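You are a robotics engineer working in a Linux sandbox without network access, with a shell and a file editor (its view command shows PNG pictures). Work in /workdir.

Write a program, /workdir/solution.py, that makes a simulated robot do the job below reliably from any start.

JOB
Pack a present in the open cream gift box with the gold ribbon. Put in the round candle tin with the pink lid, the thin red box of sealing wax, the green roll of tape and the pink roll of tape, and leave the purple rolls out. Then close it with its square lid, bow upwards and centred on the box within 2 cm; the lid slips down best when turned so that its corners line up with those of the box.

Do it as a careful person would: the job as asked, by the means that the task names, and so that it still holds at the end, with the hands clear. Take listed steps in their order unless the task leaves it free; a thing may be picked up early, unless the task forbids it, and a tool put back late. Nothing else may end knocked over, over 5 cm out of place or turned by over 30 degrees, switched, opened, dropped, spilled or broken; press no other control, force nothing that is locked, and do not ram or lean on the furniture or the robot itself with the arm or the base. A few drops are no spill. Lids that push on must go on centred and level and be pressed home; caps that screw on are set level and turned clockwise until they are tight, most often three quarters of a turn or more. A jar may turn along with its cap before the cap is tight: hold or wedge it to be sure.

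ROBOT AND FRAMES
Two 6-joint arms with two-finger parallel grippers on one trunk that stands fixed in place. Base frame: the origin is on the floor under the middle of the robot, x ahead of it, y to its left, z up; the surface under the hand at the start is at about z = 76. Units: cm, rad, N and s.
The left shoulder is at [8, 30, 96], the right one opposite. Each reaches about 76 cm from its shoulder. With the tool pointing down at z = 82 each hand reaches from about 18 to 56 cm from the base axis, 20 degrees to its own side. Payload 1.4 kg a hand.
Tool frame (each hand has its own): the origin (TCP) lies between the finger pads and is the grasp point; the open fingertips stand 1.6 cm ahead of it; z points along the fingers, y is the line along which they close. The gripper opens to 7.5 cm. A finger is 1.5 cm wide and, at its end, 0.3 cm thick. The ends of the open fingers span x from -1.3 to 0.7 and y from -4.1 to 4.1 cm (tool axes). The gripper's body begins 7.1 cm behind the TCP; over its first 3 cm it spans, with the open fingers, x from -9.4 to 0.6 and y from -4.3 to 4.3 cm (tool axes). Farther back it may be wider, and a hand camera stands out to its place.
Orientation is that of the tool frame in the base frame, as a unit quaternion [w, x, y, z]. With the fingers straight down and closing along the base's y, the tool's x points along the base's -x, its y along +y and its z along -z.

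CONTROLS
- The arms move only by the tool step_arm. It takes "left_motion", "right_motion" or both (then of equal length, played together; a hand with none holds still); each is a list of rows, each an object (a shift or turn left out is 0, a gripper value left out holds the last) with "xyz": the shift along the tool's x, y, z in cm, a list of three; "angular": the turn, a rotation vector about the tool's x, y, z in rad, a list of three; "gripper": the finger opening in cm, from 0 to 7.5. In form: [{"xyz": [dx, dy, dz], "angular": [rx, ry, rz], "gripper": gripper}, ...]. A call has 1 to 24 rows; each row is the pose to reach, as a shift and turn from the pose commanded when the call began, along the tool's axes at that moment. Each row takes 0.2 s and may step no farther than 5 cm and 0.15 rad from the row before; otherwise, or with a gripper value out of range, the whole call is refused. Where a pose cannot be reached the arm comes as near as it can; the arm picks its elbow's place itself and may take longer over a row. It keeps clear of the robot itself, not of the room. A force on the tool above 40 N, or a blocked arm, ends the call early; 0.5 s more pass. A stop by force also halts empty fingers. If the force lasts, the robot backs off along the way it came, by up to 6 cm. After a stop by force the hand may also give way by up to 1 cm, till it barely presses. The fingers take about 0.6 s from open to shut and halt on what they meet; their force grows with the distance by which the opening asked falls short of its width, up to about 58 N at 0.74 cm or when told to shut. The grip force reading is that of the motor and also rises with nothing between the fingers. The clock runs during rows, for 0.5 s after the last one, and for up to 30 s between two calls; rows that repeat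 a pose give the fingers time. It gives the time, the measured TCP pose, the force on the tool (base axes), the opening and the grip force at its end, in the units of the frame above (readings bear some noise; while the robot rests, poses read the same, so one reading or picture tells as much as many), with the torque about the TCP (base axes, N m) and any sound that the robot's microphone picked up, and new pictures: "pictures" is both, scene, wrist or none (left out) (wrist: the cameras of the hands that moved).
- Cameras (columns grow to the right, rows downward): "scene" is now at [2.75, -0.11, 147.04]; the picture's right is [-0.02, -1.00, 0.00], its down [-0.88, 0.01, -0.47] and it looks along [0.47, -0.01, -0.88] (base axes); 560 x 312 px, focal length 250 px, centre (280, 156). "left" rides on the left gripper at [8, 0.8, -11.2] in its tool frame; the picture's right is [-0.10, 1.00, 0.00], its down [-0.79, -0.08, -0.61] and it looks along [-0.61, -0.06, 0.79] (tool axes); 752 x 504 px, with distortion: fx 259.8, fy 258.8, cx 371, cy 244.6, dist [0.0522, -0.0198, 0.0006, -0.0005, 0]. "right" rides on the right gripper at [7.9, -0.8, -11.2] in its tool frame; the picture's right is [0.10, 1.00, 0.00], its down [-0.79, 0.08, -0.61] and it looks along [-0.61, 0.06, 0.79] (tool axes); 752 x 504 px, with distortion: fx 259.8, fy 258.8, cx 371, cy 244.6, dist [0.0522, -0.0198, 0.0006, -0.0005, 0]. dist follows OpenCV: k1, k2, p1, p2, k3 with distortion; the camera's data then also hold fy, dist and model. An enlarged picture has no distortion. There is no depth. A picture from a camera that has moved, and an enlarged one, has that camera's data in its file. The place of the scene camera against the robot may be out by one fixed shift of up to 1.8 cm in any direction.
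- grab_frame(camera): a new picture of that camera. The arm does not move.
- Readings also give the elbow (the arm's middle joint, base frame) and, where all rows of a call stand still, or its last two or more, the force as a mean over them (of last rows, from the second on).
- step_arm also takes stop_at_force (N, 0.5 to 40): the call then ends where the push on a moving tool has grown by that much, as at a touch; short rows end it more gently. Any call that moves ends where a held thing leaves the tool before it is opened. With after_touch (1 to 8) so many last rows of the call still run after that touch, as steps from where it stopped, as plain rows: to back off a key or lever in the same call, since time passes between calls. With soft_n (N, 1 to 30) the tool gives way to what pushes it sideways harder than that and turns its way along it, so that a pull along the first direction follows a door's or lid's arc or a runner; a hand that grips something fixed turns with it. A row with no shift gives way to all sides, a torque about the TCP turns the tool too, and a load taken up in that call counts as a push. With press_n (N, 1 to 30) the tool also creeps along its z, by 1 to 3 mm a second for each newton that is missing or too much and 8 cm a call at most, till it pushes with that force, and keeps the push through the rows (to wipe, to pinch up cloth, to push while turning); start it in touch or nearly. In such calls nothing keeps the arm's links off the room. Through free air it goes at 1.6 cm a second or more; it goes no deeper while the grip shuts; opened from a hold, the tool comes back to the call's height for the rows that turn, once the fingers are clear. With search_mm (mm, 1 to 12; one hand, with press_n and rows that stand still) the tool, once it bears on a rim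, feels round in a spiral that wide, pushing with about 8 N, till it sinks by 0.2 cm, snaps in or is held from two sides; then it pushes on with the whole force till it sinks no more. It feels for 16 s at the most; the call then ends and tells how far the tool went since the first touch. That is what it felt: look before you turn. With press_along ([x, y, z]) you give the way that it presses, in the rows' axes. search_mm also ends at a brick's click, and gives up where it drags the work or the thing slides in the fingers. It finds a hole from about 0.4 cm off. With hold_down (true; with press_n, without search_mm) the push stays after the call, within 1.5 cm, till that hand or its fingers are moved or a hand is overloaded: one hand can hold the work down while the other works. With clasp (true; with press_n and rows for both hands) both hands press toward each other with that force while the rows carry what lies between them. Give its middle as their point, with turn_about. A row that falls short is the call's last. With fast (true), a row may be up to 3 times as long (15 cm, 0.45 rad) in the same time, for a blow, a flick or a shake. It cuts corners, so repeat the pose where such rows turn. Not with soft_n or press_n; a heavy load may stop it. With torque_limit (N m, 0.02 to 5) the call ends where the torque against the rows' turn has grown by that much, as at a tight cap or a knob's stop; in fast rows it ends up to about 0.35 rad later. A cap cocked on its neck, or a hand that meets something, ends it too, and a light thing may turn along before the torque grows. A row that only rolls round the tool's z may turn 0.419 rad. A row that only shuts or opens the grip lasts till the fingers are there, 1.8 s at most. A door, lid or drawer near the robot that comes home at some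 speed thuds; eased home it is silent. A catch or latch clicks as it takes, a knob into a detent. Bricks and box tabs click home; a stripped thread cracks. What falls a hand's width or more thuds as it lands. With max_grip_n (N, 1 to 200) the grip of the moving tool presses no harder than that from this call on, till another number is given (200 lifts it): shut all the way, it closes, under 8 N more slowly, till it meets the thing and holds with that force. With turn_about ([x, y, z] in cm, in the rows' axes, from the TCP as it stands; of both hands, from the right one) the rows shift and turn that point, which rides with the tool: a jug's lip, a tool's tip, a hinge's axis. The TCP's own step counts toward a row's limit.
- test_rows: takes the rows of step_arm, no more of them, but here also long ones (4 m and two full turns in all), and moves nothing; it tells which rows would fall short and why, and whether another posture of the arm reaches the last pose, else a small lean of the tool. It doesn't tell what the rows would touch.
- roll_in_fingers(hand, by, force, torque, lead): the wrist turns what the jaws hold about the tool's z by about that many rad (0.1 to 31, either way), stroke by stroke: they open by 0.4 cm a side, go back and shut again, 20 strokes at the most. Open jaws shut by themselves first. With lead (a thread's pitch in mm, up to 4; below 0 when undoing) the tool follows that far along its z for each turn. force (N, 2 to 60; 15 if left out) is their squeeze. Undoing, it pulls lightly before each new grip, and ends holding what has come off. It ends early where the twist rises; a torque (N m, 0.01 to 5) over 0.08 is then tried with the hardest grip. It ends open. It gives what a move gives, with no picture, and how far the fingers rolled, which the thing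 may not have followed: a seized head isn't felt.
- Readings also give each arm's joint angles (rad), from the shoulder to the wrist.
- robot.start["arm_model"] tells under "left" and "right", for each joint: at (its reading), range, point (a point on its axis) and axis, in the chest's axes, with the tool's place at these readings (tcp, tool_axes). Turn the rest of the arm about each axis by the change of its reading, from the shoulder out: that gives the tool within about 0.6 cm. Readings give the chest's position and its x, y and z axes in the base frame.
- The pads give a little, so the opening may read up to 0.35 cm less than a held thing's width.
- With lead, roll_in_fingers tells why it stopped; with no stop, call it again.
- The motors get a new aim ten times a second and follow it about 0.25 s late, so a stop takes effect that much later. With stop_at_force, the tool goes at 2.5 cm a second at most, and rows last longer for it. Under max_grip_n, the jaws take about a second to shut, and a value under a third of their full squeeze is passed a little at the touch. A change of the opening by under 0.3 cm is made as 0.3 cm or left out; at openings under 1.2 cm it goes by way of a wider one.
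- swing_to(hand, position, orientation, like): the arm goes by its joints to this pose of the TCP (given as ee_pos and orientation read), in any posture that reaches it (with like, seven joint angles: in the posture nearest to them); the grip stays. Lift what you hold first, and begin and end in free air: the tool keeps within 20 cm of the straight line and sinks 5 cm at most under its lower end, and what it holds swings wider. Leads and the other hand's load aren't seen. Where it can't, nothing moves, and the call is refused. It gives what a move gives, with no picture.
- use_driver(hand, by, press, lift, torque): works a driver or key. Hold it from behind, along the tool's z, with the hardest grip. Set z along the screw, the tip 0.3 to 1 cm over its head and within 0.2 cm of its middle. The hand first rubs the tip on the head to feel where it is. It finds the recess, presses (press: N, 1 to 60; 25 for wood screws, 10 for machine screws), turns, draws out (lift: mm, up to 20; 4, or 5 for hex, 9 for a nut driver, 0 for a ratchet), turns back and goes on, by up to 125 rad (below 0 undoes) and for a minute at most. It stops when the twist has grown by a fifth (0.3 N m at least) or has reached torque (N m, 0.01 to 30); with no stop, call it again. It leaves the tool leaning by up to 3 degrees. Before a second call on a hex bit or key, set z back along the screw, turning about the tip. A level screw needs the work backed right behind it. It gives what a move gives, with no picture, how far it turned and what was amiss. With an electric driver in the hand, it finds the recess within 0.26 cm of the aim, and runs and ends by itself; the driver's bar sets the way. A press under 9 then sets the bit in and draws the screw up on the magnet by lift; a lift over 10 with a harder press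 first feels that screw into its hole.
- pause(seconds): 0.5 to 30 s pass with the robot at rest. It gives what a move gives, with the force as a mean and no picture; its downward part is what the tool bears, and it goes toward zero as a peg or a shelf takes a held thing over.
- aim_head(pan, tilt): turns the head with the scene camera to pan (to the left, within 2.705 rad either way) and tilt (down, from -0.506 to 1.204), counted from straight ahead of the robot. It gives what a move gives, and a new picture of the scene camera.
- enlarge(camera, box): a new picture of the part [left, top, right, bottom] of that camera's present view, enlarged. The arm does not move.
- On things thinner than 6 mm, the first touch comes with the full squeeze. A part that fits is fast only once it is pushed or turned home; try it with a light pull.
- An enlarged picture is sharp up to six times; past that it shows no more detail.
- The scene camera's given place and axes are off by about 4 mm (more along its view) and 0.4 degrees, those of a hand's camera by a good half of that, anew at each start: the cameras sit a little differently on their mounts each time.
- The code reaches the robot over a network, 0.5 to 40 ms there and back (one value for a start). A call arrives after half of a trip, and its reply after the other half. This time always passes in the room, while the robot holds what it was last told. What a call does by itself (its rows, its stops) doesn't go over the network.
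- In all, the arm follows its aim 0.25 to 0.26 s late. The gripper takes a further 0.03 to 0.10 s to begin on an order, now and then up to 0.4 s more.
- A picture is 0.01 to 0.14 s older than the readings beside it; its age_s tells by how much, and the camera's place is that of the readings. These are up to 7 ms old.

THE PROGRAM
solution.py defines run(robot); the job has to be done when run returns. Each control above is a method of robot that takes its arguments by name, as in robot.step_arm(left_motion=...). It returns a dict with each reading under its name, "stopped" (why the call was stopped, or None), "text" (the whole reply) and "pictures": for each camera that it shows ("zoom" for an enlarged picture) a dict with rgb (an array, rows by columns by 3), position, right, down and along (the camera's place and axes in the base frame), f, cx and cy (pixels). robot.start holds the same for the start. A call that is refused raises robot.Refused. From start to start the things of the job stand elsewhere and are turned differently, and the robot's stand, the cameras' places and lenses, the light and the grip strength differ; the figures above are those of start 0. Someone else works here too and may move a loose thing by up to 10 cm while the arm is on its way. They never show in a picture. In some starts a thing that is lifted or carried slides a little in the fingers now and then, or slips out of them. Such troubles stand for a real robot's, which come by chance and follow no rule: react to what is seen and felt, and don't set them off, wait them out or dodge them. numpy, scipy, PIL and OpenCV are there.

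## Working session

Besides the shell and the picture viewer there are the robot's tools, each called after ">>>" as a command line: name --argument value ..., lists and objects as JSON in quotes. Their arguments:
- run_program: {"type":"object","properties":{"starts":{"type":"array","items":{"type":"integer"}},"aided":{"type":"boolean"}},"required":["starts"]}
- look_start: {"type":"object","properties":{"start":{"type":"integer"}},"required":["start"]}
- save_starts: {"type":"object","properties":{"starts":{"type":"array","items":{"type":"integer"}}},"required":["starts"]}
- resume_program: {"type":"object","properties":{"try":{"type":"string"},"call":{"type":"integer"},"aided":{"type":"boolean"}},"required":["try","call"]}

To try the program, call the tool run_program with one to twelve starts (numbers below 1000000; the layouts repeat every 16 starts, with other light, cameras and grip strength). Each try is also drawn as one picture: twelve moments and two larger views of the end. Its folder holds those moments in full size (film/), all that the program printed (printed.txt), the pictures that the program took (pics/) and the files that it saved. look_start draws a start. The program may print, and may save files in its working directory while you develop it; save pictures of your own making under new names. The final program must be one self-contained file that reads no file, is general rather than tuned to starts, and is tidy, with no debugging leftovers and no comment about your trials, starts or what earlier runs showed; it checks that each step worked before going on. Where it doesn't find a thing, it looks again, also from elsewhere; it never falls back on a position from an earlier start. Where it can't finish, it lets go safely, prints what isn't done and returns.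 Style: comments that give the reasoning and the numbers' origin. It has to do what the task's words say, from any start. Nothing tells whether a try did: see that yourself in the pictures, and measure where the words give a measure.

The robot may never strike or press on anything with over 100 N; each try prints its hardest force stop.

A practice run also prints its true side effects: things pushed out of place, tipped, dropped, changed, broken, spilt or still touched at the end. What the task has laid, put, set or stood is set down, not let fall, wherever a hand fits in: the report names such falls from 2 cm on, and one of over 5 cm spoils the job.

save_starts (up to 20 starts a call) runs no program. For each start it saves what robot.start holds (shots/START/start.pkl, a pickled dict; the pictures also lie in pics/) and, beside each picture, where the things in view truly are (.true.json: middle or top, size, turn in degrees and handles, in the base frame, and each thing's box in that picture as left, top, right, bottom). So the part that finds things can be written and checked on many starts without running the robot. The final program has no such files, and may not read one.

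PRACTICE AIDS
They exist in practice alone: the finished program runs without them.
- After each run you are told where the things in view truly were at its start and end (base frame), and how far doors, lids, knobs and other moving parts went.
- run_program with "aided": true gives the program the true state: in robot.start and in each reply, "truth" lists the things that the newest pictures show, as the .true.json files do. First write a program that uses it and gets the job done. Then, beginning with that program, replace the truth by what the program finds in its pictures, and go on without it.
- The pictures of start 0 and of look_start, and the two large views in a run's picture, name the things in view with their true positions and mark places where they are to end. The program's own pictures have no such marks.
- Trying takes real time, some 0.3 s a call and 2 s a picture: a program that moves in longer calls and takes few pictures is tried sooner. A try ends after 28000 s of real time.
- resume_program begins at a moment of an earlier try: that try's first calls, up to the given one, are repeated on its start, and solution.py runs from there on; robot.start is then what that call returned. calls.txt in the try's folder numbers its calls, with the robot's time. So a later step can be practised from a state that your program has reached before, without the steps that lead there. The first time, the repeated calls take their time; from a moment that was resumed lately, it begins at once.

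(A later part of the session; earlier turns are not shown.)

```bash
cd /workdir && cat src/30_vision.py src/40_gripper.py
```

```text
# ---------------------------------------------------------------------------
# Seeing: search a picture for a shape's outline, then fit the outline closely.
# ---------------------------------------------------------------------------

# An edge counts for less where it is darker on the side that should be brighter, as happens
# before the window's glare on the desk, or in the box.
REVERSED = 0.5


class View:
    """A picture with its camera. `pose` is the best guess of where that camera is."""

    def __init__(self, picture):
        self.picture, self.rgb = picture, picture["rgb"]
        axes = np.c_[picture["right"], picture["down"], picture["along"]]
        self.given = pose(Rotation.from_matrix(axes).as_matrix(), picture["position"])
        self.pose, self.pivot = self.given, self.given[:3, 3]
        self.focal = np.array([picture["f"], picture.get("fy", picture["f"])])
        self.centre = np.array([picture["cx"], picture["cy"]]) - 0.5  # in array indices
        self.lens = picture.get("dist")
        self.tone = cv2.GaussianBlur(self.rgb.astype(np.float32).mean(2) / 255, (0, 0), 0.7)
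        self.clear = np.ones(self.tone.shape, np.uint8)  # 0 where the robot hides the view
        # How far a thing found on the desk may be from where the search put it.
        self.on_desk = np.array([1.0, 1.0, 0.15, 0.004, 0.004, 0.2])

    def project(self, points, camera=None):
        local = carry(inv(self.pose if camera is None else camera), points)
        depth = np.maximum(local[..., 2], 0.3)
        x, y = local[..., 0] / depth, local[..., 1] / depth
        if self.lens is not None:
            k1, k2, p1, p2, k3 = self.lens
            r2 = np.minimum(x * x + y * y, 3.2)  # the polynomial folds back outside the picture
            k = 1 + k1 * r2 + k2 * r2 ** 2 + k3 * r2 ** 3
            x, y = (x * k + 2 * p1 * x * y + p2 * (r2 + 2 * x * x),
                    y * k + p1 * (r2 + 2 * y * y) + 2 * p2 * x * y)
        pixels = np.stack([x, y], -1) * self.focal + self.centre
        pixels[local[..., 2] < 0.3] = -1e4
        return np.clip(pixels, -1e4, 1e4)

    @staticmethod
    def sample(image, pixels, border=cv2.BORDER_REPLICATE):
        grid = pixels.astype(np.float32)
        values = cv2.remap(image, grid if grid.ndim == 3 else grid[None], None,
                           cv2.INTER_LINEAR, borderMode=border)
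        return values if grid.ndim == 3 else values[0]

    def shows(self, pixels):
        return self.sample(self.clear, pixels, cv2.BORDER_CONSTANT) > 0

    def hide(self, points):
        """Mask the convex solid with these corners, and 3 pixels round it."""
        points = np.vstack([points, (points[:, None] + points[None]).reshape(-1, 3) / 2])
        pixels = self.project(points)
        pixels = pixels[np.abs(pixels).max(1) < 9e3]
        if len(pixels) > 2:
            hull = cv2.convexHull(np.round(pixels).astype(np.int32))
            cv2.fillConvexPoly(self.clear, hull, 0)
            cv2.polylines(self.clear, [hull], True, 0, 7)

    def through(self, corners):
        """A copy that shows only what is seen through an opening with these corners."""
        view, window = copy.copy(self), np.zeros_like(self.clear)
        cv2.fillConvexPoly(window, cv2.convexHull(np.round(self.project(corners)).astype(np.int32)), 1)
        view.clear = self.clear * window
        return view

    def colour(self, points, camera=None):
        """The median colour at those of the points that are in view, or None."""
        pixels = self.project(points, camera)
        pixels = pixels[self.shows(pixels)]
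        return np.median(self.sample(self.rgb, pixels), 0) if len(pixels) > 2 else None


def outline_of(shape, T, eye):
    rows = shape.outline(carry(inv(T), eye))
    return carry(T, rows[:, :3]), rows[:, 3:6] @ T[:3, :3].T, rows[:, 6:] @ T[:3, :3].T


def across(project, points, tangents, brighter):
    """Where edge samples fall under a projection, and the unit normals to their brighter side."""
    at = project(points)
    along = project(points + 0.05 * tangents) - at
    normals = np.c_[-along[:, 1], along[:, 0]]
    normals /= np.linalg.norm(normals, axis=1)[:, None] + 1e-9
    flip = ((project(points + 0.05 * brighter) - at) * normals).sum(1) < 0
    return at, np.where(flip[:, None], -normals, normals)


def search(view, shape, low, high, floor, count=5):
    """The likeliest upright poses of a shape that stands at height `floor` between two corners.

    The picture is warped onto the plane of the shape's top, where its outline keeps its size.
    Lower edges still shift with the viewing angle, so the outline is made anew for each tile.
    """
    cell = 0.3 if shape.half.min() > 5 else 0.15
    tile, ways, height, eye = round(4.5 / cell) * 2, 16, floor + shape.height, view.pose[:3, 3]
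    if eye[2] < height + 1:
        return []
    border = int((np.hypot(*shape.half) + 10) / cell) if shape is BOX or shape is LID else int(6 / cell)
    tiles = np.ceil((np.asarray(high) - low) / cell / tile).astype(int)
    origin = (np.asarray(low) + high) / 2 - (tiles * tile / 2 + border) * cell
    gx, gy = np.meshgrid(*(origin[k] + cell * np.arange(tiles[k] * tile + 2 * border) for k in (0, 1)))
    pixels = view.project(np.dstack([gx, gy, np.full_like(gx, height)]))
    visible = cv2.erode(view.shows(pixels).astype(np.uint8), None).astype(np.float32)
    tone = cv2.GaussianBlur(np.log(view.sample(view.tone, pixels) + 0.1), (0, 0), 0.6)
    dx, dy = (cv2.Sobel(tone, cv2.CV_32F, *order) / 4 for order in ((1, 0), (0, 1)))
    response = []
    for angle in np.arange(ways) * 2 * np.pi / ways:
        c, s = np.float32(np.cos(angle)), np.float32(np.sin(angle))
        rise = dx * c + dy * s
        step = np.tanh(np.maximum(np.abs(rise) - np.abs(dx * s - dy * c), 0) / 0.2)
        response.append(cv2.blur(cv2.dilate(step * np.where(rise > 0, visible, REVERSED * visible), None), (3, 3)))
    windows = np.lib.stride_tricks.sliding_window_view(np.array(response + [visible]), (tile, tile), (1, 2))

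    def on_plane(points):
        drop = np.maximum(eye[2] - points[:, 2:], 0.5)
        return (eye[:2] + (points[:, :2] - eye[:2]) * (eye[2] - height) / drop - origin) / cell

    # Between two tried turns the shape's far end moves by about three cells.
    turns = max(1, round(shape.period * shape.half.max() / cell / 3))
    found = []
    for i, j in np.ndindex(*tiles):
        corner = border + tile * np.array([i, j])
        middle = origin + (corner + tile // 2) * cell
        if not windows[-1, corner[1], corner[0]].any():
            continue
        for yaw in np.arange(turns) * shape.period / turns:
            at, normals = across(on_plane, *outline_of(shape, upright(*middle, floor, yaw), eye))
            at = np.round(at).astype(int) - tile // 2
            u, v = np.clip(at, 0, np.array(windows.shape[2:0:-1]) - 1).T
            way = np.round(np.arctan2(normals[:, 1], normals[:, 0]) / (2 * np.pi) * ways).astype(int) % ways
            score = windows[way, v, u].sum(0) / np.maximum(windows[-1, v, u].sum(0), 0.6 * len(u))
            row, column = np.unravel_index(score.argmax(), score.shape)
            found.append((score[row, column], *(origin + (corner + (column, row)) * cell), yaw))
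    best = []
    for score, x, y, yaw in sorted(found, reverse=True):
        if score < 0.25 or len(best) == count:
            break
        if all(np.hypot(x - T[0, 3], y - T[1, 3]) > 2
               or shape.period and abs(wrap(yaw - yaw_of(T), shape.period)) > 0.3 for T in best):
            best.append(upright(x, y, floor, yaw))
    return best


class Fit:
    """Moves a camera and some things until the things' outlines lie on edges in the picture.

    `things` lists (shape, pose, spread); a spread is how far (3 shifts, 3 turns) the pose may
    be off. The camera's `doubt` is the covariance of such a step about the view's pivot, and
    `camera` a pose to start from. `reach` is how far, in cm, edges are looked for at first.
    """

    def __init__(self, view, things, doubt=None, camera=None, reach=0.5):
        self.view, self.things, self.pivot = view, things, view.pivot
        self.prior = np.diag(1 / np.concatenate([np.full(6, 1e-5)] + [t[2] for t in things]) ** 2)
        if doubt is not None:
            self.prior[:6, :6] = np.linalg.inv(doubt)
        self.step = np.zeros(len(self.prior))
        if camera is not None:
            self.step[:6] = difference(camera @ inv(view.pose) @ pose(position=self.pivot),
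                                       pose(position=self.pivot))
        self.update()
        scale = view.focal[0] / np.linalg.norm(things[0][1][:3, 3] - view.pose[:3, 3])  # pixels per cm
        reach, self.tolerance = reach * scale, np.clip(0.1 * scale, 1.5, 2.5)
        for pixels in [reach * 0.6 ** k for k in range(8) if reach * 0.6 ** k > 3.5] + [3, 3]:
            self.improve(pixels)

    def update(self):
        self.camera = nudge(self.step[:6], self.pivot) @ self.view.pose
        self.poses = [nudge(step, T[:3, 3]) @ T
                      for (_, T, _), step in zip(self.things, self.step[6:].reshape(-1, 6))]

    def improve(self, reach):
        view = self.view
        outlines = [outline_of(t[0], T, self.camera[:3, 3]) for t, T in zip(self.things, self.poses)]
        owner = np.concatenate([np.full(len(o[0]), k) for k, o in enumerate(outlines)])
        points, tangents, brighter = map(np.vstack, zip(*outlines))
        at, normals = across(lambda p: view.project(p, self.camera), points, tangents, brighter)
        shown = view.shows(at)
        # Candidate edges: peaks of the step in brightness along each normal, to a fraction of a pixel.
        offsets = np.arange(-reach, reach + 0.01, 0.5)
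        line = at[:, None] + offsets[:, None] * normals[:, None]
        ahead, behind = (view.sample(view.tone, line + s * normals[:, None]) for s in (1, -1))
        rise = (ahead - behind) * view.shows(line) * shown[:, None]
        rise = np.maximum(rise, -REVERSED * rise)
        before, here, after = rise[:, :-2], rise[:, 1:-1], rise[:, 2:]
        contrast = here / ((ahead + behind)[:, 1:-1] / 2 + 0.1)
        strength = np.tanh(contrast / 0.3) * ((here > before) & (here >= after) & (contrast > 0.04))
        peak = offsets[1:-1] + 0.25 * np.clip(
            (before - after) / np.minimum(before - 2 * here + after, -1e-6), -1, 1)
        # How each sample moves along its normal with each unknown.
        slope = np.stack([((view.project(points + 0.02 * axis, self.camera) - at) * normals).sum(1) / 0.02
                          for axis in np.eye(3)], 1) * shown[:, None]
        J = np.zeros((len(at), len(self.step)))
        J[:, :6] = -np.c_[slope, np.cross(points - self.pivot - self.step[:3], slope)]
        for k, T in enumerate(self.poses):
            own = owner == k
            J[own, 6 + 6 * k:12 + 6 * k] = np.c_[slope[own], np.cross(points[own] - T[:3, 3], slope[own])]
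        # Reweighted least squares, the tolerance shrinking so that stray edges drop out.
        change, rows = np.zeros(len(self.step)), np.arange(len(at))
        for width in np.maximum(np.repeat([0.6, 0.45, 0.33, 0.25, 0.2], 2) * reach, 1.0):
            miss = peak - (J @ change)[:, None]
            liking = strength * np.exp(-0.5 * (miss / width) ** 2)
            pick = liking.argmax(1)
            weight = liking[rows, pick] / (2 * width) ** 2  # neighbours err alike: count each as a quarter
            information = J.T @ (J * weight[:, None]) + self.prior
            change = np.linalg.solve(information, J.T @ (weight * peak[rows, pick]) - self.prior @ self.step)
        self.step = self.step + change
        self.update()
        self.covariance = np.linalg.inv(information)
        held = (np.abs(miss[rows, pick]) < self.tolerance) & (strength[rows, pick] > 0.2)
        self.pixels, self.held = at[shown], held[shown]
        # For each thing: the share of its outline in view, and the share of that which lies on edges.
        self.shown = np.array([shown[owner == k].mean() for k in range(len(self.things))])
        self.support = np.array([held[owner == k].mean() for k in range(len(self.things))])
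        self.support /= np.maximum(self.shown, 1e-6)


# ---------------------------------------------------------------------------
# The gripper's shape in tool axes, measured in side views of it.
# ---------------------------------------------------------------------------

OPEN = 7.5
# A finger is a wedge both ways: at each z, how far back (-x) it reaches and how thick it is.
FINGER_Z = np.array([1.6, 1.0, 0.0, -1.0, -2.0, -3.0, -4.0, -4.8, -5.4, -7.0])
FINGER_BACK = np.array([-0.5, -1.1, -1.95, -2.8, -3.7, -4.6, -5.8, -7.2, -9.4, -9.4])
FINGER_THICK = np.array([0.25, 0.3, 0.5, 0.7, 1.05, 1.47, 1.9, 2.25, 2.4, 2.4])
FINGER_FRONT = 0.65
# Blocks as (lowest corner, highest corner): the rail, the motor and the wrist behind it.
BODY = [((-9.4, -4.3, -9.0), (0.65, 4.3, -6.3)), ((-7.3, -2.9, -20.0), (-1.5, 2.9, -9.0))]
# The camera on its rod, as balls (x, y, z, radius) that cover it on either hand.
CAMERA = np.array([(x, 0, -11.5, 0.7) for x in np.arange(-1.5, 6.1, 0.75)]
                  + [(7.6, y, -11.7, 1.6) for y in (-0.8, 0.8)])


def corners(low, high):
    return np.array(np.meshgrid(*zip(low, high)), float).reshape(3, -1).T


def finger_section(z, opening, side):
    back, thick = (np.interp(-z, -FINGER_Z, table) for table in (FINGER_BACK, FINGER_THICK))
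    return np.array([(x, side * (opening / 2 + y), z) for x in (FINGER_FRONT, back) for y in (0, thick)])


def skin(low, high, spacing):
    """Points on the faces of a block."""
    steps = [np.linspace(a, b, 2 + int((b - a) / spacing)) for a, b in zip(low, high)]
    grid = np.array(np.meshgrid(*steps)).reshape(3, -1).T
    return grid[(np.isclose(grid, low) | np.isclose(grid, high)).any(1)]


def gripper_cloud(opening):
    """Points on the fingers, the rail and the motor, for checks of clearance."""
    points = [skin(*BODY[0], 2.5), [(-4.4, 0, -18) + p for p in circle(2.9, 0, 1, 8)[:, :3]],
              [(-4.4, 0, -12) + p for p in circle(2.9, 0, 1, 8)[:, :3]]]
    for side in (1, -1):
        for z in np.r_[np.linspace(1.6, -5.4, 11), -7]:
            section = finger_section(z, opening, side)
            points += [section, np.linspace(section[1], section[3], 2 + int(-section[3, 0] / 2.2))[1:-1]]
    return np.vstack(points)


def hide_gripper(view, tool, opening):
    for side in (1, -1):
        for z0, z1 in zip(FINGER_Z[:-1], FINGER_Z[1:]):
            view.hide(carry(tool, np.vstack([finger_section(z, opening, side) for z in (z0, z1)])))
    for low, high in BODY:
        view.hide(carry(tool, corners(low, high)))


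def finger_silhouette():
    """Points and tangents along the open fingers as the hand's camera sees them.

    The visible back edge is the chamfer's, a little ahead of FINGER_BACK.
    """
    levels = [1.6, 1, 0, -1, -2, -3, -4]
    back = [(x, 3.75, z) for x, z in zip([-0.41, -0.96, -1.83, -2.46, -3.09, -3.72], levels)]
    outer = [(0.6, 3.75 + y, z) for y, z in zip([0.17, 0.29, 0.5, 0.67, 1.05, 1.47, 1.89], levels)]
    rows = [edge(np.array(a), np.array(b), Z, 0.2, 0.1)
            for line in (back, outer) for a, b in zip(line, line[1:])]
    rows = np.vstack(rows + [edge(np.array([0.6, 3.8, 1.4]), np.array([0.6, 3.95, 1.4]), Z, 0.03, 0)])
    rows = np.vstack([rows, rows * np.tile([1, -1, 1], 3)])
    return rows[:, :3], rows[:, 3:6]


def camera_seat(views, mount):
    """How far the camera sits from its nominal mount, from the open fingers in several pictures.

    The fingers stand still in the picture while the background changes, so their edges add up.
    """
    points, tangents = finger_silhouette()
    offsets = np.arange(-16, 16.01, 0.25)
    colours = [cv2.GaussianBlur(view.rgb.astype(np.float32), (0, 0), 0.8) for view in views]
    seat = np.zeros(3)
    for span in (0.7, 0.14):
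        def project(p):
            return views[0].project(p, shifted(mount, seat))
        at, normals = across(project, points, tangents, tangents)
        line = at[:, None] + offsets[:, None] * normals[:, None]
        contrast = sum(np.log1p(np.linalg.norm(View.sample(image, line + normals[:, None])
                                               - View.sample(image, line - normals[:, None]), axis=2) / 8)
                       for image in colours)
        slope = np.stack([((project(points + 0.02 * a) - at) * normals).sum(1) / 0.02 for a in np.eye(3)])
        trials = np.stack(np.meshgrid(*[np.linspace(-span, span, 17)] * 3), -1).reshape(-1, 3)
        index = np.clip(np.round((16 - trials @ slope) * 4).astype(int), 0, len(offsets) - 1)
        seat = seat + trials[contrast[np.arange(len(at)), index].mean(1).argmax()]
    return seat
```

```bash
cd /workdir && cat src/50_hand.py
```

```text
# ---------------------------------------------------------------------------
# One arm: its readings, its calibration and its moves.
# ---------------------------------------------------------------------------

WORK_MIDDLE = np.array([45.0, 0.0, DESK])
# What may lie between the readings and the truth: an offset in each joint (the wrist's are the
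# large ones), a shift and turn of the tool, and a shift and turn of the whole arm against the
# desk as the scene camera places it. Once these are fitted, LOOK_NOISE is what remains.
CALIBRATION_SPREAD = np.array([0.015, 0.015, 0.015, 0.04, 0.04, 0.05,
                               0.7, 0.7, 0.7, 0.006, 0.006, 0.006,
                               1.2, 1.2, 0.6, 0.007, 0.007, 0.007])
LOOK_NOISE = np.array([0.1, 0.1, 0.08, 0.003, 0.003, 0.003])
# How far each joint trails its command through friction, and how much more than a small step
# must be commanded within that band; both fitted to the readings after small random steps.
DEAD_BAND = np.array([0.004, 0.012, 0.005, 0.004, 0.005, 0.004])
STICKINESS = np.array([0.7, 3.0, 1.0, 0.7, 1.5, 1.0])
CLEAR_HEIGHT = DESK + 15  # over the box (9.7) and the rack of stickers behind it (13)
# The robot's own platform, as test_rows outlines it, and the parts of the hand that may meet it
# or the shoulder: the camera and the corners of the rail, as balls.
PLATFORM_FRONT, PLATFORM_TOP, SHOULDER_RADIUS = 17.4, 86.2, 5.5
OUTERMOST = np.array([(7.9, 0, -11.2, 2.0)] + [(x, y, -6.5, 1.2) for x in (0.6, -9.4) for y in (-4.3, 4.3)]
                     + [(0, y, 1.6, 1.2) for y in (-4, 4)])


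class Setback(Exception):
    """A step didn't work out; the job has to look again."""


def steps(A, B, shift, angle):
    apart = difference(A, B)
    return 1 + int(max(np.linalg.norm(apart[:3]) / shift, np.linalg.norm(apart[3:]) / angle))


class Hand:
    def __init__(self, robot, side):
        self.robot, self.side = robot, side
        self.chain = Chain(robot.start, side)
        self.reply = robot.start
        self.aim = self.reading()  # the pose last commanded, in terms of the readings
        self.mount = inv(self.reading()) @ View(robot.start["pictures"][side]).given
        self.sag = np.zeros(6)
        self.load = self.grip = None  # the thing that it holds, and the tool's pose in its frame
        self.way_out = []  # the poses by which it came into a tight place
        self.calibrated = self.adrift = False
        self.seat = np.zeros(3)
        self.errors = np.zeros(len(CALIBRATION_SPREAD))
        self.doubt = np.diag(CALIBRATION_SPREAD ** 2)

    def reading(self):
        w, x, y, z = self.reply[self.side + "_orientation"]
        return pose(Rotation.from_quat([x, y, z, w]).as_matrix(), self.reply[self.side + "_ee_pos"])

    def opening(self):
        return self.reply[self.side + "_opening"]

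    def holds(self):
        """Whether the fingers stand at the load's width, less the 0.2 cm that their pads give."""
        return -0.7 < self.opening() - (width_of(self.load.shape) - 0.2) < 0.4

    def joints(self):
        return self.chain.inverse(self.reading())[0]

    def corrected(self, q, errors):
        """The tool frame to which the camera's nominal mount refers."""
        return (nudge(errors[12:], WORK_MIDDLE) @ self.chain.forward(q + errors[:6])
                @ nudge(errors[6:12], np.zeros(3)))

    def pose(self, q=None):
        """Where the fingers truly are."""
        return self.corrected(self.joints() if q is None else q, self.errors) @ pose(position=-self.seat)

    def solve(self, T):
        """The readings at which the fingers truly stand at T (one pose or a stack), and the
        ease of that posture: under 0 it can't be taken, from 1 on it is comfortable."""
        bare = (inv(nudge(self.errors[12:], WORK_MIDDLE)) @ T @ pose(position=self.seat)
                @ inv(nudge(self.errors[6:12], np.zeros(3))))
        q, spare = self.chain.inverse(bare)
        q = q - self.errors[:6]
        balls = carry(bare, OUTERMOST[:, :3])
        room = np.minimum(gap(balls[..., 0] - PLATFORM_FRONT, balls[..., 2] - PLATFORM_TOP),
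                          np.linalg.norm(balls - self.chain.points[1], axis=-1) - SHOULDER_RADIUS)
        room = (room - OUTERMOST[:, 3]).min(-1)
        # Near full stretch the arm follows badly, and so does a wrist bent by over 1.2 rad.
        return q, np.minimum.reduce([(spare - 0.8) / 2.2, (1.2 - q[..., 3]) / 0.15, (room - 0.3) / 1.5,
                                     (self.chain.margin(q) - 0.1) / 0.2])

    def locate(self, view):
        """Give a picture of this hand's camera its best pose, and mask the gripper in it."""
        view.joints = self.chain.inverse(view.given @ inv(self.mount))[0]
        view.tool = self.pose(view.joints)
        frame = self.corrected(view.joints, self.errors)
        view.pose = frame @ self.mount
        view.pivot = frame[:3, 3]
        view.slopes = np.transpose([difference(self.corrected(view.joints, self.errors + 1e-4 * e), frame)
                                    for e in np.eye(len(self.errors))]) / 1e-4
        view.doubt = view.slopes @ self.doubt @ view.slopes.T + np.diag(LOOK_NOISE ** 2)
        return view

    def look(self):
        view = self.locate(View(self.robot.grab_frame(camera=self.side)["pictures"][self.side]))
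        hide_gripper(view, view.tool, self.opening())
        return view

    def learn(self, fit):
        """Kalman update of the calibration from where a fit found the camera."""
        view = fit.view
        gain = self.doubt @ view.slopes.T @ np.linalg.inv(view.doubt)
        self.errors = self.errors + gain @ fit.step[:6]
        self.doubt = self.doubt - gain @ (view.doubt - fit.covariance[:6, :6]) @ gain.T

    def send(self, aims, opening=None, **options):
        """Play commanded poses as rows, 24 to a call. Raises Setback if a call is cut short."""
        for first in range(0, len(aims), 24):
            rows = []
            for T in aims[first:first + 24]:
                step = inv(self.aim) @ T
                rows.append({"xyz": step[:3, 3].tolist(),
                             "angular": Rotation.from_matrix(step[:3, :3]).as_rotvec().tolist()})
                if opening is not None:
                    rows[-1]["gripper"] = float(np.clip(opening, 0, OPEN))
            self.reply = self.robot.step_arm(**{self.side + "_motion": rows}, **options)
            self.aim = T
            if self.reply["stopped"] or "out of reach" in self.reply["text"]:
                note('STOPPED', self.reply["stopped"], [l for l in self.reply["text"].split("\n") if "reach" in l])
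                # The next rows count from about where the hand stands; parking settles it exactly.
                self.aim, self.sag, self.adrift = self.reading(), np.zeros(6), True
                raise Setback(self.reply["stopped"] or f"the {self.side} hand fell short")

    def play(self, postures, opening=None, pace=3.5):
        """Pass through these joint readings, at most `pace` cm to a row.

        Friction lets each joint trail its command by a dead band, so the command leads by as
        much. Whatever trails beyond the band is sag, and is added too.
        """
        q, aims = self.joints(), [self.aim]
        lead = self.chain.inverse(self.aim)[0] - q
        drag = np.clip(lead - self.sag, -DEAD_BAND, DEAD_BAND)
        self.sag = np.clip(lead - drag, -2.5 * DEAD_BAND, 2.5 * DEAD_BAND)
        for posture in postures:
            drag = np.clip(drag + STICKINESS * (posture - q), -DEAD_BAND, DEAD_BAND)
            q, start, end = posture, aims[-1], self.chain.forward(posture + drag + self.sag)
            rows = steps(start, end, pace + 1, 0.14)
            aims += [between(start, end, k / rows) for k in range(1, rows + 1)]
        self.send(aims[1:], opening)

    def within_reach(self, T):
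        """T, leaning outward if it is too far for the arm, or moved outward if it is too near."""
        out = (T[:3, 3] - self.chain.base) * (1, 1, 0)
        out /= np.linalg.norm(out)
        amount = np.arange(50)[:, None]
        leaning = pose(turn(np.radians(amount) * np.cross(out, Z)) @ T[:3, :3], T[:3, 3])
        choices = np.stack([leaning, shifted(T, 0.15 * amount * (out + X))], 1).reshape(-1, 4, 4)
        return choices[np.minimum(self.solve(choices)[1], 0).argmax()]

    def aloft(self, T):
        """T, raised until the hand and its load pass over everything."""
        points = np.vstack([gripper_cloud(OPEN), CAMERA[:, :3] + (1.5, 0, 1.5)]
                           + ([carry(inv(self.grip), self.load.shape.hull)] if self.load else []))
        for _ in range(3):
            T = self.within_reach(shifted(T, max(CLEAR_HEIGHT - carry(T, points)[:, 2].min(), 0) * Z))
        return T

    def line(self, start, end, pace):
        rows = steps(start, end, pace, 0.1)
        return [self.solve(self.within_reach(between(start, end, k / rows)))[0] for k in range(1, rows + 1)]

    def glide(self, T, opening=None, pace=2.0):
        self.play(self.line(self.pose(), T, pace), opening, pace)

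    def travel(self, T, opening=None):
        """Rise, swing across by the joints, and come down to T."""
        up, over = self.aloft(self.pose()), self.aloft(T)
        start, end = self.solve(up)[0], self.solve(over)[0]
        rows = max(steps(up, over, 3.0, 0.11), int(np.abs(end - start).max() / 0.11))
        across = [self.solve(self.aloft(self.pose(q)))[0] for q in np.linspace(start, end, rows + 1)[1:]]
        self.play(self.line(self.pose(), up, 2.0) + across + self.line(over, T, 2.0), opening)

    def settle(self, T, tolerance=0.12, tries=5):
        """Creep onto T. Returns how far off the hand stays, which is much only if it is blocked."""
        target = self.solve(self.within_reach(T))[0]
        for attempt in range(tries + 1):
            miss = difference(self.pose(), self.pose(target))
            if attempt == tries or np.linalg.norm(miss * [1, 1, 0.7, 6, 6, 6]) < tolerance:
                note('  settle', attempt, miss[:3], np.degrees(miss[3:]))
                return miss[:3]
            self.play([target])

    def enter(self, T, tolerance):
        """One careful leg into a tight place. Returns how far off the hand stays."""
        self.way_out.append(self.pose())
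        self.glide(T, pace=0.8)
        return self.settle(T, tolerance)

    def back_out(self):
        while self.way_out:
            self.glide(self.way_out.pop(), pace=1.0)

    def set_opening(self, opening):
        self.send([self.aim] * 3, opening)

    def shut(self, force):
        """Grip with this force, and return the opening at which the fingers came to rest."""
        self.send([self.aim] * 6, 0, max_grip_n=force)
        return self.opening()

    def park(self):
        """Off to the side, where the arm hides nothing from the head."""
        side = 1 if self.side == "left" else -1
        T = pose(tool_axes(0.26 * side, 0.2), (30, 42 * side, 96))
        if np.linalg.norm(difference(self.pose(), T)) > 4:
            self.travel(T, None if self.load else OPEN)
        if self.adrift:  # the one command that names a pose outright
            self.aim = self.reading()
            self.reply = self.robot.swing_to(hand=self.side, **{
                argument: list(self.reply[f"{self.side}_{name}"])
                for argument, name in (("position", "ee_pos"), ("orientation", "orientation"), ("like", "joint angles"))})
            self.sag, self.adrift = np.zeros(6), False
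```

```bash
cd /workdir && cat src/60_plan.py src/70_world.py
```

```text
# ---------------------------------------------------------------------------
# Planning: poses that keep the gripper clear of everything and that the arm can take.
# A plan's cost is about 0 where it is roomy and passes 1 where the hand would graze something.
# ---------------------------------------------------------------------------

RIM = DESK + BOX_HEIGHT
PAD_X = -0.35  # the middle of the fingertips' pads
RELEASE = 0.4  # how much wider than a thing the fingers open inside the box


def optimise(cost, middle, span, rounds=9, size=400):
    """A small evolution strategy within middle +- span. Returns the best cost and its numbers."""
    random = np.random.default_rng(0)
    middle, span = np.array(middle, float), np.array(span, float)
    trials = middle + span * random.uniform(-1, 1, (4 * size, len(span)))
    for k in range(rounds):
        costs = cost(trials)
        order = np.argsort(costs)[:size // 10]
        best = costs[order[0]], trials[order[0]]
        scatter = 0.35 * 0.68 ** k * span * random.normal(size=(size, len(span)))
        trials = np.vstack([trials[order], np.repeat(trials[order], 10, 0) + scatter])
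        trials = np.clip(trials, middle - span, middle + span)
    return best


def tightness(clearance, scale=0.45):
    """1 at a graze, a tenth at 1 cm; within a collision it goes on rising evenly."""
    return np.exp(-np.maximum(clearance, 0) / scale) + np.maximum(-clearance, 0) / scale


def strain(hand, tools):
    ease = hand.solve(tools)[1]
    return 0.4 * (1 - np.clip(ease, 0, 1)) ** 2 + np.where(ease < 0, 2 - ease, 0)


def clearance(tools, opening, obstacles):
    """The least distance from the gripper at each pose to solids, listed as (shape, pose)."""
    sight = np.linspace(0, CAMERA[-1, :3], 12)  # the camera has to see between the fingers
    balls = np.vstack([np.pad(np.vstack([gripper_cloud(opening), sight]), ((0, 0), (0, 1))), CAMERA])
    least = np.full(len(tools), 9.0)
    for shape, T in obstacles:
        distance = shape.distance(carry(inv(T) @ tools, balls[:, :3])) - balls[:, 3]
        least = np.minimum(least, distance.min(1))
    return least


def width_of(shape):
    return 2 * RIBBON_HALF if shape is LID else 2 * shape.half[1]


def grip_on(shape, tilt):
    """The tool's pose in a thing's frame: leaning by tilt along its x, closing across it."""
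    axes = tool_axes(0, tilt)
    # Heights of the fingertips and of the middle of the pinch. The lid is held by its knot, the
    # standing wax box by its upper 2.2 cm and flat things with the tips just off the desk.
    if shape is LID:
        tips, pinch = LID_HEIGHT + 0.35, KNOT_TOP - 0.8
    else:
        tips = max(shape.height - 1.9, 0.3)
        pinch = max(tips + 0.9, shape.height - 1.2)
    height = tips - (axes @ (FINGER_FRONT, 0, FINGER_Z[0]))[2]
    along = (pinch - height - PAD_X * axes[2, 0]) / axes[2, 2]
    return pose(axes, pinch * Z - axes @ (PAD_X, 0, along))


def plan_pick(hand, shape, T, tilt, obstacles):
    """The cost and the thing's frame, turned so that grip_on gives the best grasp."""
    yaws = np.arange(0, 2 * np.pi - 0.01, shape.period or np.radians(5))
    frames = T @ pose(turn(yaws[:, None] * Z))
    tools = frames @ grip_on(shape, tilt)
    opening = min(width_of(shape) + 2.2, OPEN)
    cost = (tightness(clearance(tools, opening, obstacles), 0.8)
            + np.maximum(strain(hand, tools), strain(hand, shifted(tools, 3 * Z)))
            + 0.03 * hand.solve(tools)[0][:, 5] ** 2)
    # Beyond the job's things stands clutter that isn't modelled, up to 12 cm tall: keep over
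    # the thing or on the near side of it.
    body = carry(tools, np.vstack([gripper_cloud(opening), CAMERA[:, :3]]))
    beyond = np.where(body[..., 2] < DESK + 12.5, body[..., 0] - T[0, 3], 0).max(1)
    cost += 0.03 * np.maximum(beyond - 6, 0) * (T[0, 3] + beyond > 50)
    return cost.min(), frames[cost.argmin()]


def rest_height(centres, packed):
    """For places in the box, the height of the highest thing under them."""
    return np.max([np.full(len(centres), BOX_FLOOR)]
                  + [(shape.outside(carry(inv(T), centres)) < 0) * (T[2, 3] + shape.height) for shape, T in packed], 0)


def plan_place(hand, shape, grip, box, packed):
    """The cost, the thing's pose in the box, and the shift from there to its way in at the rim.

    The gripper's rail is nearly as long as the box is wide, so the hand goes in leaning, with
    the camera hanging outside the near wall. `packed` lists (shape, pose) in the box's frame.
    """
    cloud = gripper_cloud(min(width_of(shape) + RELEASE, OPEN))
    inner = BOX_HALF - BOX_WALL

    def unpack(trials):
        centre = np.c_[trials[:, :2], np.zeros(len(trials))]
        rest, off_centre = rest_height(centre, packed), np.zeros(len(trials))
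        for other, T in packed:  # only the tapes are stacked, and only on the round things' middles
            on = np.isclose(rest, T[2, 3] + other.height)
            apart = np.hypot(*(centre - T[:3, 3])[:, :2].T)
            off_centre += on * (np.maximum(apart - other.half[1] + 1.9, 0) + 9 * (other is WAX) + 3 * (shape is WAX))
        axes = turn(trials[:, 2:3] * Z) @ turn(np.c_[trials[:, 3:5], np.zeros(len(trials))])
        low = (shape.hull @ axes[:, 2].T).min(0)
        frames = pose(axes, centre + (rest + trials[:, 5] - low)[:, None] * Z)
        entry = np.c_[trials[:, 6:], BOX_HEIGHT + 0.8 - rest - trials[:, 5]]
        return frames, entry, rest, off_centre

    def cost(trials):
        frames, entry, rest, off_centre = unpack(trials)
        total = np.maximum(strain(hand, box @ frames @ grip), strain(hand, box @ shifted(frames, entry) @ grip))
        total += (0.5 * off_centre + 0.25 * (frames[:, 2, 3] - rest) + 0.02 * np.hypot(*entry[:, :2].T)
                  + 3 * trials[:, 3] ** 2 * (shape is WAX))
        if not packed:  # leave room beside the first thing
            total -= 0.15 * np.sqrt(np.abs(trials[:, :2]) + 0.1).sum(1) + 0.1 * np.abs(trials[:, :2]).min(1)
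        worth = total < np.sort(total)[:200].max() + 1  # skip what is hopeless already
        frames, entry, rest = frames[worth], entry[worth], rest[worth]
        least = np.full(len(frames), 9.0)
        for share in (0, 0.3, 0.6, 0.9):
            at = shifted(frames, share * entry)
            fingers, thing, camera = carry(at @ grip, cloud), carry(at, shape.hull), carry(at @ grip, CAMERA[:, :3])
            inside = np.concatenate([fingers, thing], 1)
            gaps = [gap(inner - np.maximum(np.abs(inside[..., 0]), np.abs(inside[..., 1])), inside[..., 2] - BOX_HEIGHT),
                    gap(np.abs(BOX.outside(camera) + BOX_WALL / 2), camera[..., 2] - BOX_HEIGHT) - CAMERA[:, 3],
                    fingers[..., 2] - BOX_FLOOR + 1.2]
            for other, T in packed if share < 0.5 else []:
                under = (T[2, 3] + other.height < rest + 0.01)[:, None]
                gaps += [other.distance(carry(inv(T), fingers)) + 1.2 * under,
                         other.distance(carry(inv(T), thing)) + 9 * under]
            least = np.minimum(least, np.min([g.min(1) for g in gaps], 0))
        total[worth] += tightness(least)
        total[~worth] += 9
        return total

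    toward = box[:3, 3] - hand.chain.base
    facing = np.arctan2(toward[1], toward[0]) - yaw_of(box)
    room = inner - shape.half[1]
    least, best = optimise(cost, [0, 0, facing, 0, 0, 0.6, 0, 0], [room, room, 2.0, 0.25, 0.25, 0.6, 2.5, 2.5])
    frames, entry = unpack(best[None])[:2]
    return least, frames[0], entry[0]


def plan_look(hand, target, height):
    """The cost and the pose from which the hand's camera looks straight down on a point."""
    def tools(trials):
        axes = turn(trials[:, :1] * Z) @ turn(trials[:, 1:2] * X) @ turn(-trials[:, 2:3] * Y) @ DOWN
        eye = target + np.c_[trials[:, 3:], np.full(len(trials), height)]
        return pose(axes, eye - axes @ hand.mount[:3, 3])

    def cost(trials):
        cameras = tools(trials) @ hand.mount
        right, down, ahead = np.einsum("nij,ni->jn", cameras[:, :3, :3], target - cameras[:, :3, 3])
        # The gripper fills the picture's lower half, so the point belongs 0.4 rad above its middle.
        return (strain(hand, tools(trials)) + 0.1 * np.hypot(*trials[:, 3:].T) + 0.02 * trials[:, 0] ** 2
                + np.arctan2(right, ahead) ** 2 + 3 * (np.arctan2(down, ahead) + 0.4) ** 2)

    least, best = optimise(cost, [0, 0, 0.1, 0, 0], [2.6, 0.7, 0.6, 8, 8])
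    return least, tools(best[None])[0]


# ---------------------------------------------------------------------------
# Telling the things apart, and finding them with the head's camera.
# ---------------------------------------------------------------------------

WORK_AREA = np.array([[14.0, -54.0], [74.0, 46.0]])  # all that the hands can reach


def tint(view, T, points):
    """The logarithms of red / green and blue / green at points of a thing; NaN if hidden or burnt out."""
    colour = view.colour(carry(T, points))
    if colour is None or colour[1] > 247:
        return np.full(2, np.nan)
    return np.log((colour[[0, 2]] + 5.0) / (colour[1] + 5.0))


def tape_colour(view, shape, T):
    """Judged on the shaded side wall where 4 pixels of it show, since the top is often burnt out.

    Red and blue add up to about -0.2 on the green roll and +0.2 on the pink one; blue alone is
    under -0.05 on both, and over 0.2 on a purple one.
    """
    eye = carry(inv(T), view.pose[:3, 3])
    ring = circle(1, 0, 1, 40)[:, :3]
    facing = ring[ring @ eye > 0.6 * np.hypot(*eye[:2])] * TAPE_RADIUS
    tints = [tint(view, T, ring * (TAPE_RADIUS + TAPE_BORE) / 2 + TAPE_HEIGHT * Z)]
    if view.focal[0] * TAPE_HEIGHT * (np.hypot(*eye[:2]) - TAPE_RADIUS) / (eye @ eye) > 4:
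        tints.insert(0, tint(view, T, np.vstack([facing + height * Z for height in (0.6, 0.8, 1.0)])))
    red, blue = next((t for t in tints if not np.isnan(t[0])), tints[0])
    note('      ~tint', red, blue)
    return "purple" if blue > 0.08 else "green" if red + blue < -0.03 else "pink" if red > 0 else None


def tin_colour(view, shape, T):
    red, blue = tint(view, T, circle(2.1, TIN_HEIGHT, 1, 24)[:, :3])
    return "pink" if 0.02 < red < 0.7 and red + blue > -0.05 and blue < 0.1 else None


def wax_colour(view, shape, T):
    """Red at both ends and in the middle, as far as they show."""
    reds = [tint(view, T, np.array([(x + step, y * shape.half[1], shape.height)
                                    for step in (-0.4, 0, 0.4) for y in (-0.4, 0.4)]))[0] for x in (-4.2, 0, 4.2)]
    return "red" if np.fmin.reduce(reds) > 0.55 else None


def ribbon_colour(view, shape, T):
    blue = tint(view, T, np.array([(0, y, LID_HEIGHT) for y in (-6, -5, -4, -3, 3, 4, 5, 6)]))[1]
    return "gold" if blue < -0.3 else None


def merit(fit):
    return fit.support[0] * fit.shown[0] ** 0.2


class Thing:
    def __init__(self, name, shapes, colour=None, judge=None):
        self.name, self.shapes, self.colour, self.judge = name, shapes, colour, judge
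        self.shape, self.pose = shapes[0], None  # pose is None while it isn't on the desk, or not found

    def sightings(self, view, low, high, count=3, support=0.65, floor=DESK, leeway=0):
        """Fits of this thing between two corners, the best first.

        It stands at height `floor`; `leeway` widens the spread of its pose.
        """
        guesses = [(shape, T) for shape in self.shapes for T in search(view, shape, low, high, floor, count)]
        fits = [Fit(view, [(shape, T, view.on_desk + leeway)], reach=0.5 + np.max(leeway) / 2) for shape, T in guesses]
        if self.pose is not None and np.all((low < self.pose[:2, 3]) & (self.pose[:2, 3] < high)):
            fits += [Fit(view, [(self.shape, self.pose, view.on_desk + leeway)], reach=reach) for reach in (0.5, 1.2)]
        for f in fits: note('    ~sight', self.name, f.poses[0][:3,3], float(np.degrees(yaw_of(f.poses[0]))), float(np.degrees(lean_of(f.poses[0]))), f.support, f.shown, self.judge and self.judge(view, f.things[0][0], f.poses[0]))
        fits = [fit for fit in fits if fit.support[0] > support and fit.shown[0] > 0.35
                and (not self.judge or self.judge(view, fit.things[0][0], fit.poses[0]) == self.colour)]
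        return sorted(fits, key=merit, reverse=True)

    def near(self, view, middle, radius, **where):
        fits = self.sightings(view, middle[:2] - radius, middle[:2] + radius, 2 if radius < 5 else 4, **where)
        return fits[0] if fits else None

    def aligned(self, T):
        """Of the poses that look the same as T, the one turned most like the last known."""
        if self.pose is None:
            return T
        apart = yaw_of(self.pose) - yaw_of(T)
        return T @ upright(0, 0, 0, apart - (wrap(apart, self.shape.period) if self.shape.period else 0))

    def take(self, fit):
        """Adopt a sighting. Returns how far the thing's farthest part is from where it was thought."""
        self.shape, before = fit.things[0][0], self.pose
        self.pose = self.aligned(fit.poses[0])
        if before is None:
            return np.inf
        apart = difference(self.pose, before)
        return np.hypot(*apart[:2]) + abs(apart[5]) * self.shape.half.max()

    def hull(self):
        return carry(self.pose, self.shape.hull)


class Head:
    def __init__(self, robot):
        self.robot, self.whole = robot, None
        self.rise = None  # how much higher the camera is than it is said to be

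    def view(self, picture):
        view = View(picture)
        if self.rise is None:
            view.on_desk = view.on_desk + (0, 0, 1.2, 0.005, 0.005, 0)
        else:
            view.pose = shifted(view.given, self.rise * Z)
        return view

    def aim(self, pan, tilt):
        self.whole = self.view(self.robot.aim_head(pan=pan, tilt=tilt)["pictures"]["scene"])

    def zoom(self, points, margin=1.6):
        """A new picture that just holds these points, enlarged six times at the most."""
        pixels, full = self.whole.project(points), np.array(self.whole.tone.shape[::-1])
        low, high = pixels.min(0), pixels.max(0)
        size = full * np.clip(margin * ((high - low) / full).max(), 1 / 6, 1)
        corner = np.clip((low + high - size) / 2, 0, full - size)
        box = np.round(np.r_[corner, corner + size]).astype(int).tolist()
        return self.view(self.robot.enlarge(camera="scene", box=box)["pictures"]["zoom"])

    def find(self, things):
        """Search the whole work area, and check each find in a close-up. Returns the fits."""
        wide = self.zoom(corners((*WORK_AREA[0] + 8, DESK), (*WORK_AREA[1] - 4, DESK)), 1.0)
        fits = {}
        for thing in things:
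            for rough in thing.sightings(wide, *WORK_AREA, count=5, support=0.5)[:3]:
                shape, T, _ = rough.things[0]
                fit = thing.near(self.zoom(carry(T, shape.hull)), T[:3, 3], 2)
                if fit and fit.support[0] > 0.75:
                    fits[thing] = fit
                    break
        # The camera's given height may be out by 2 cm; the large things' sizes tell by how much.
        heights = [fit.poses[0][2, 3] for fit in fits.values() if fit.things[0][0] in (BOX, LID)]
        if self.rise is None and heights:
            note('rise', heights)
            self.rise = DESK - np.mean(heights)
            fits = {thing: thing.near(self.view(fit.view.picture), fit.poses[0][:3, 3], 2)
                    for thing, fit in fits.items()}
        return {thing: fit for thing, fit in fits.items() if fit}
```

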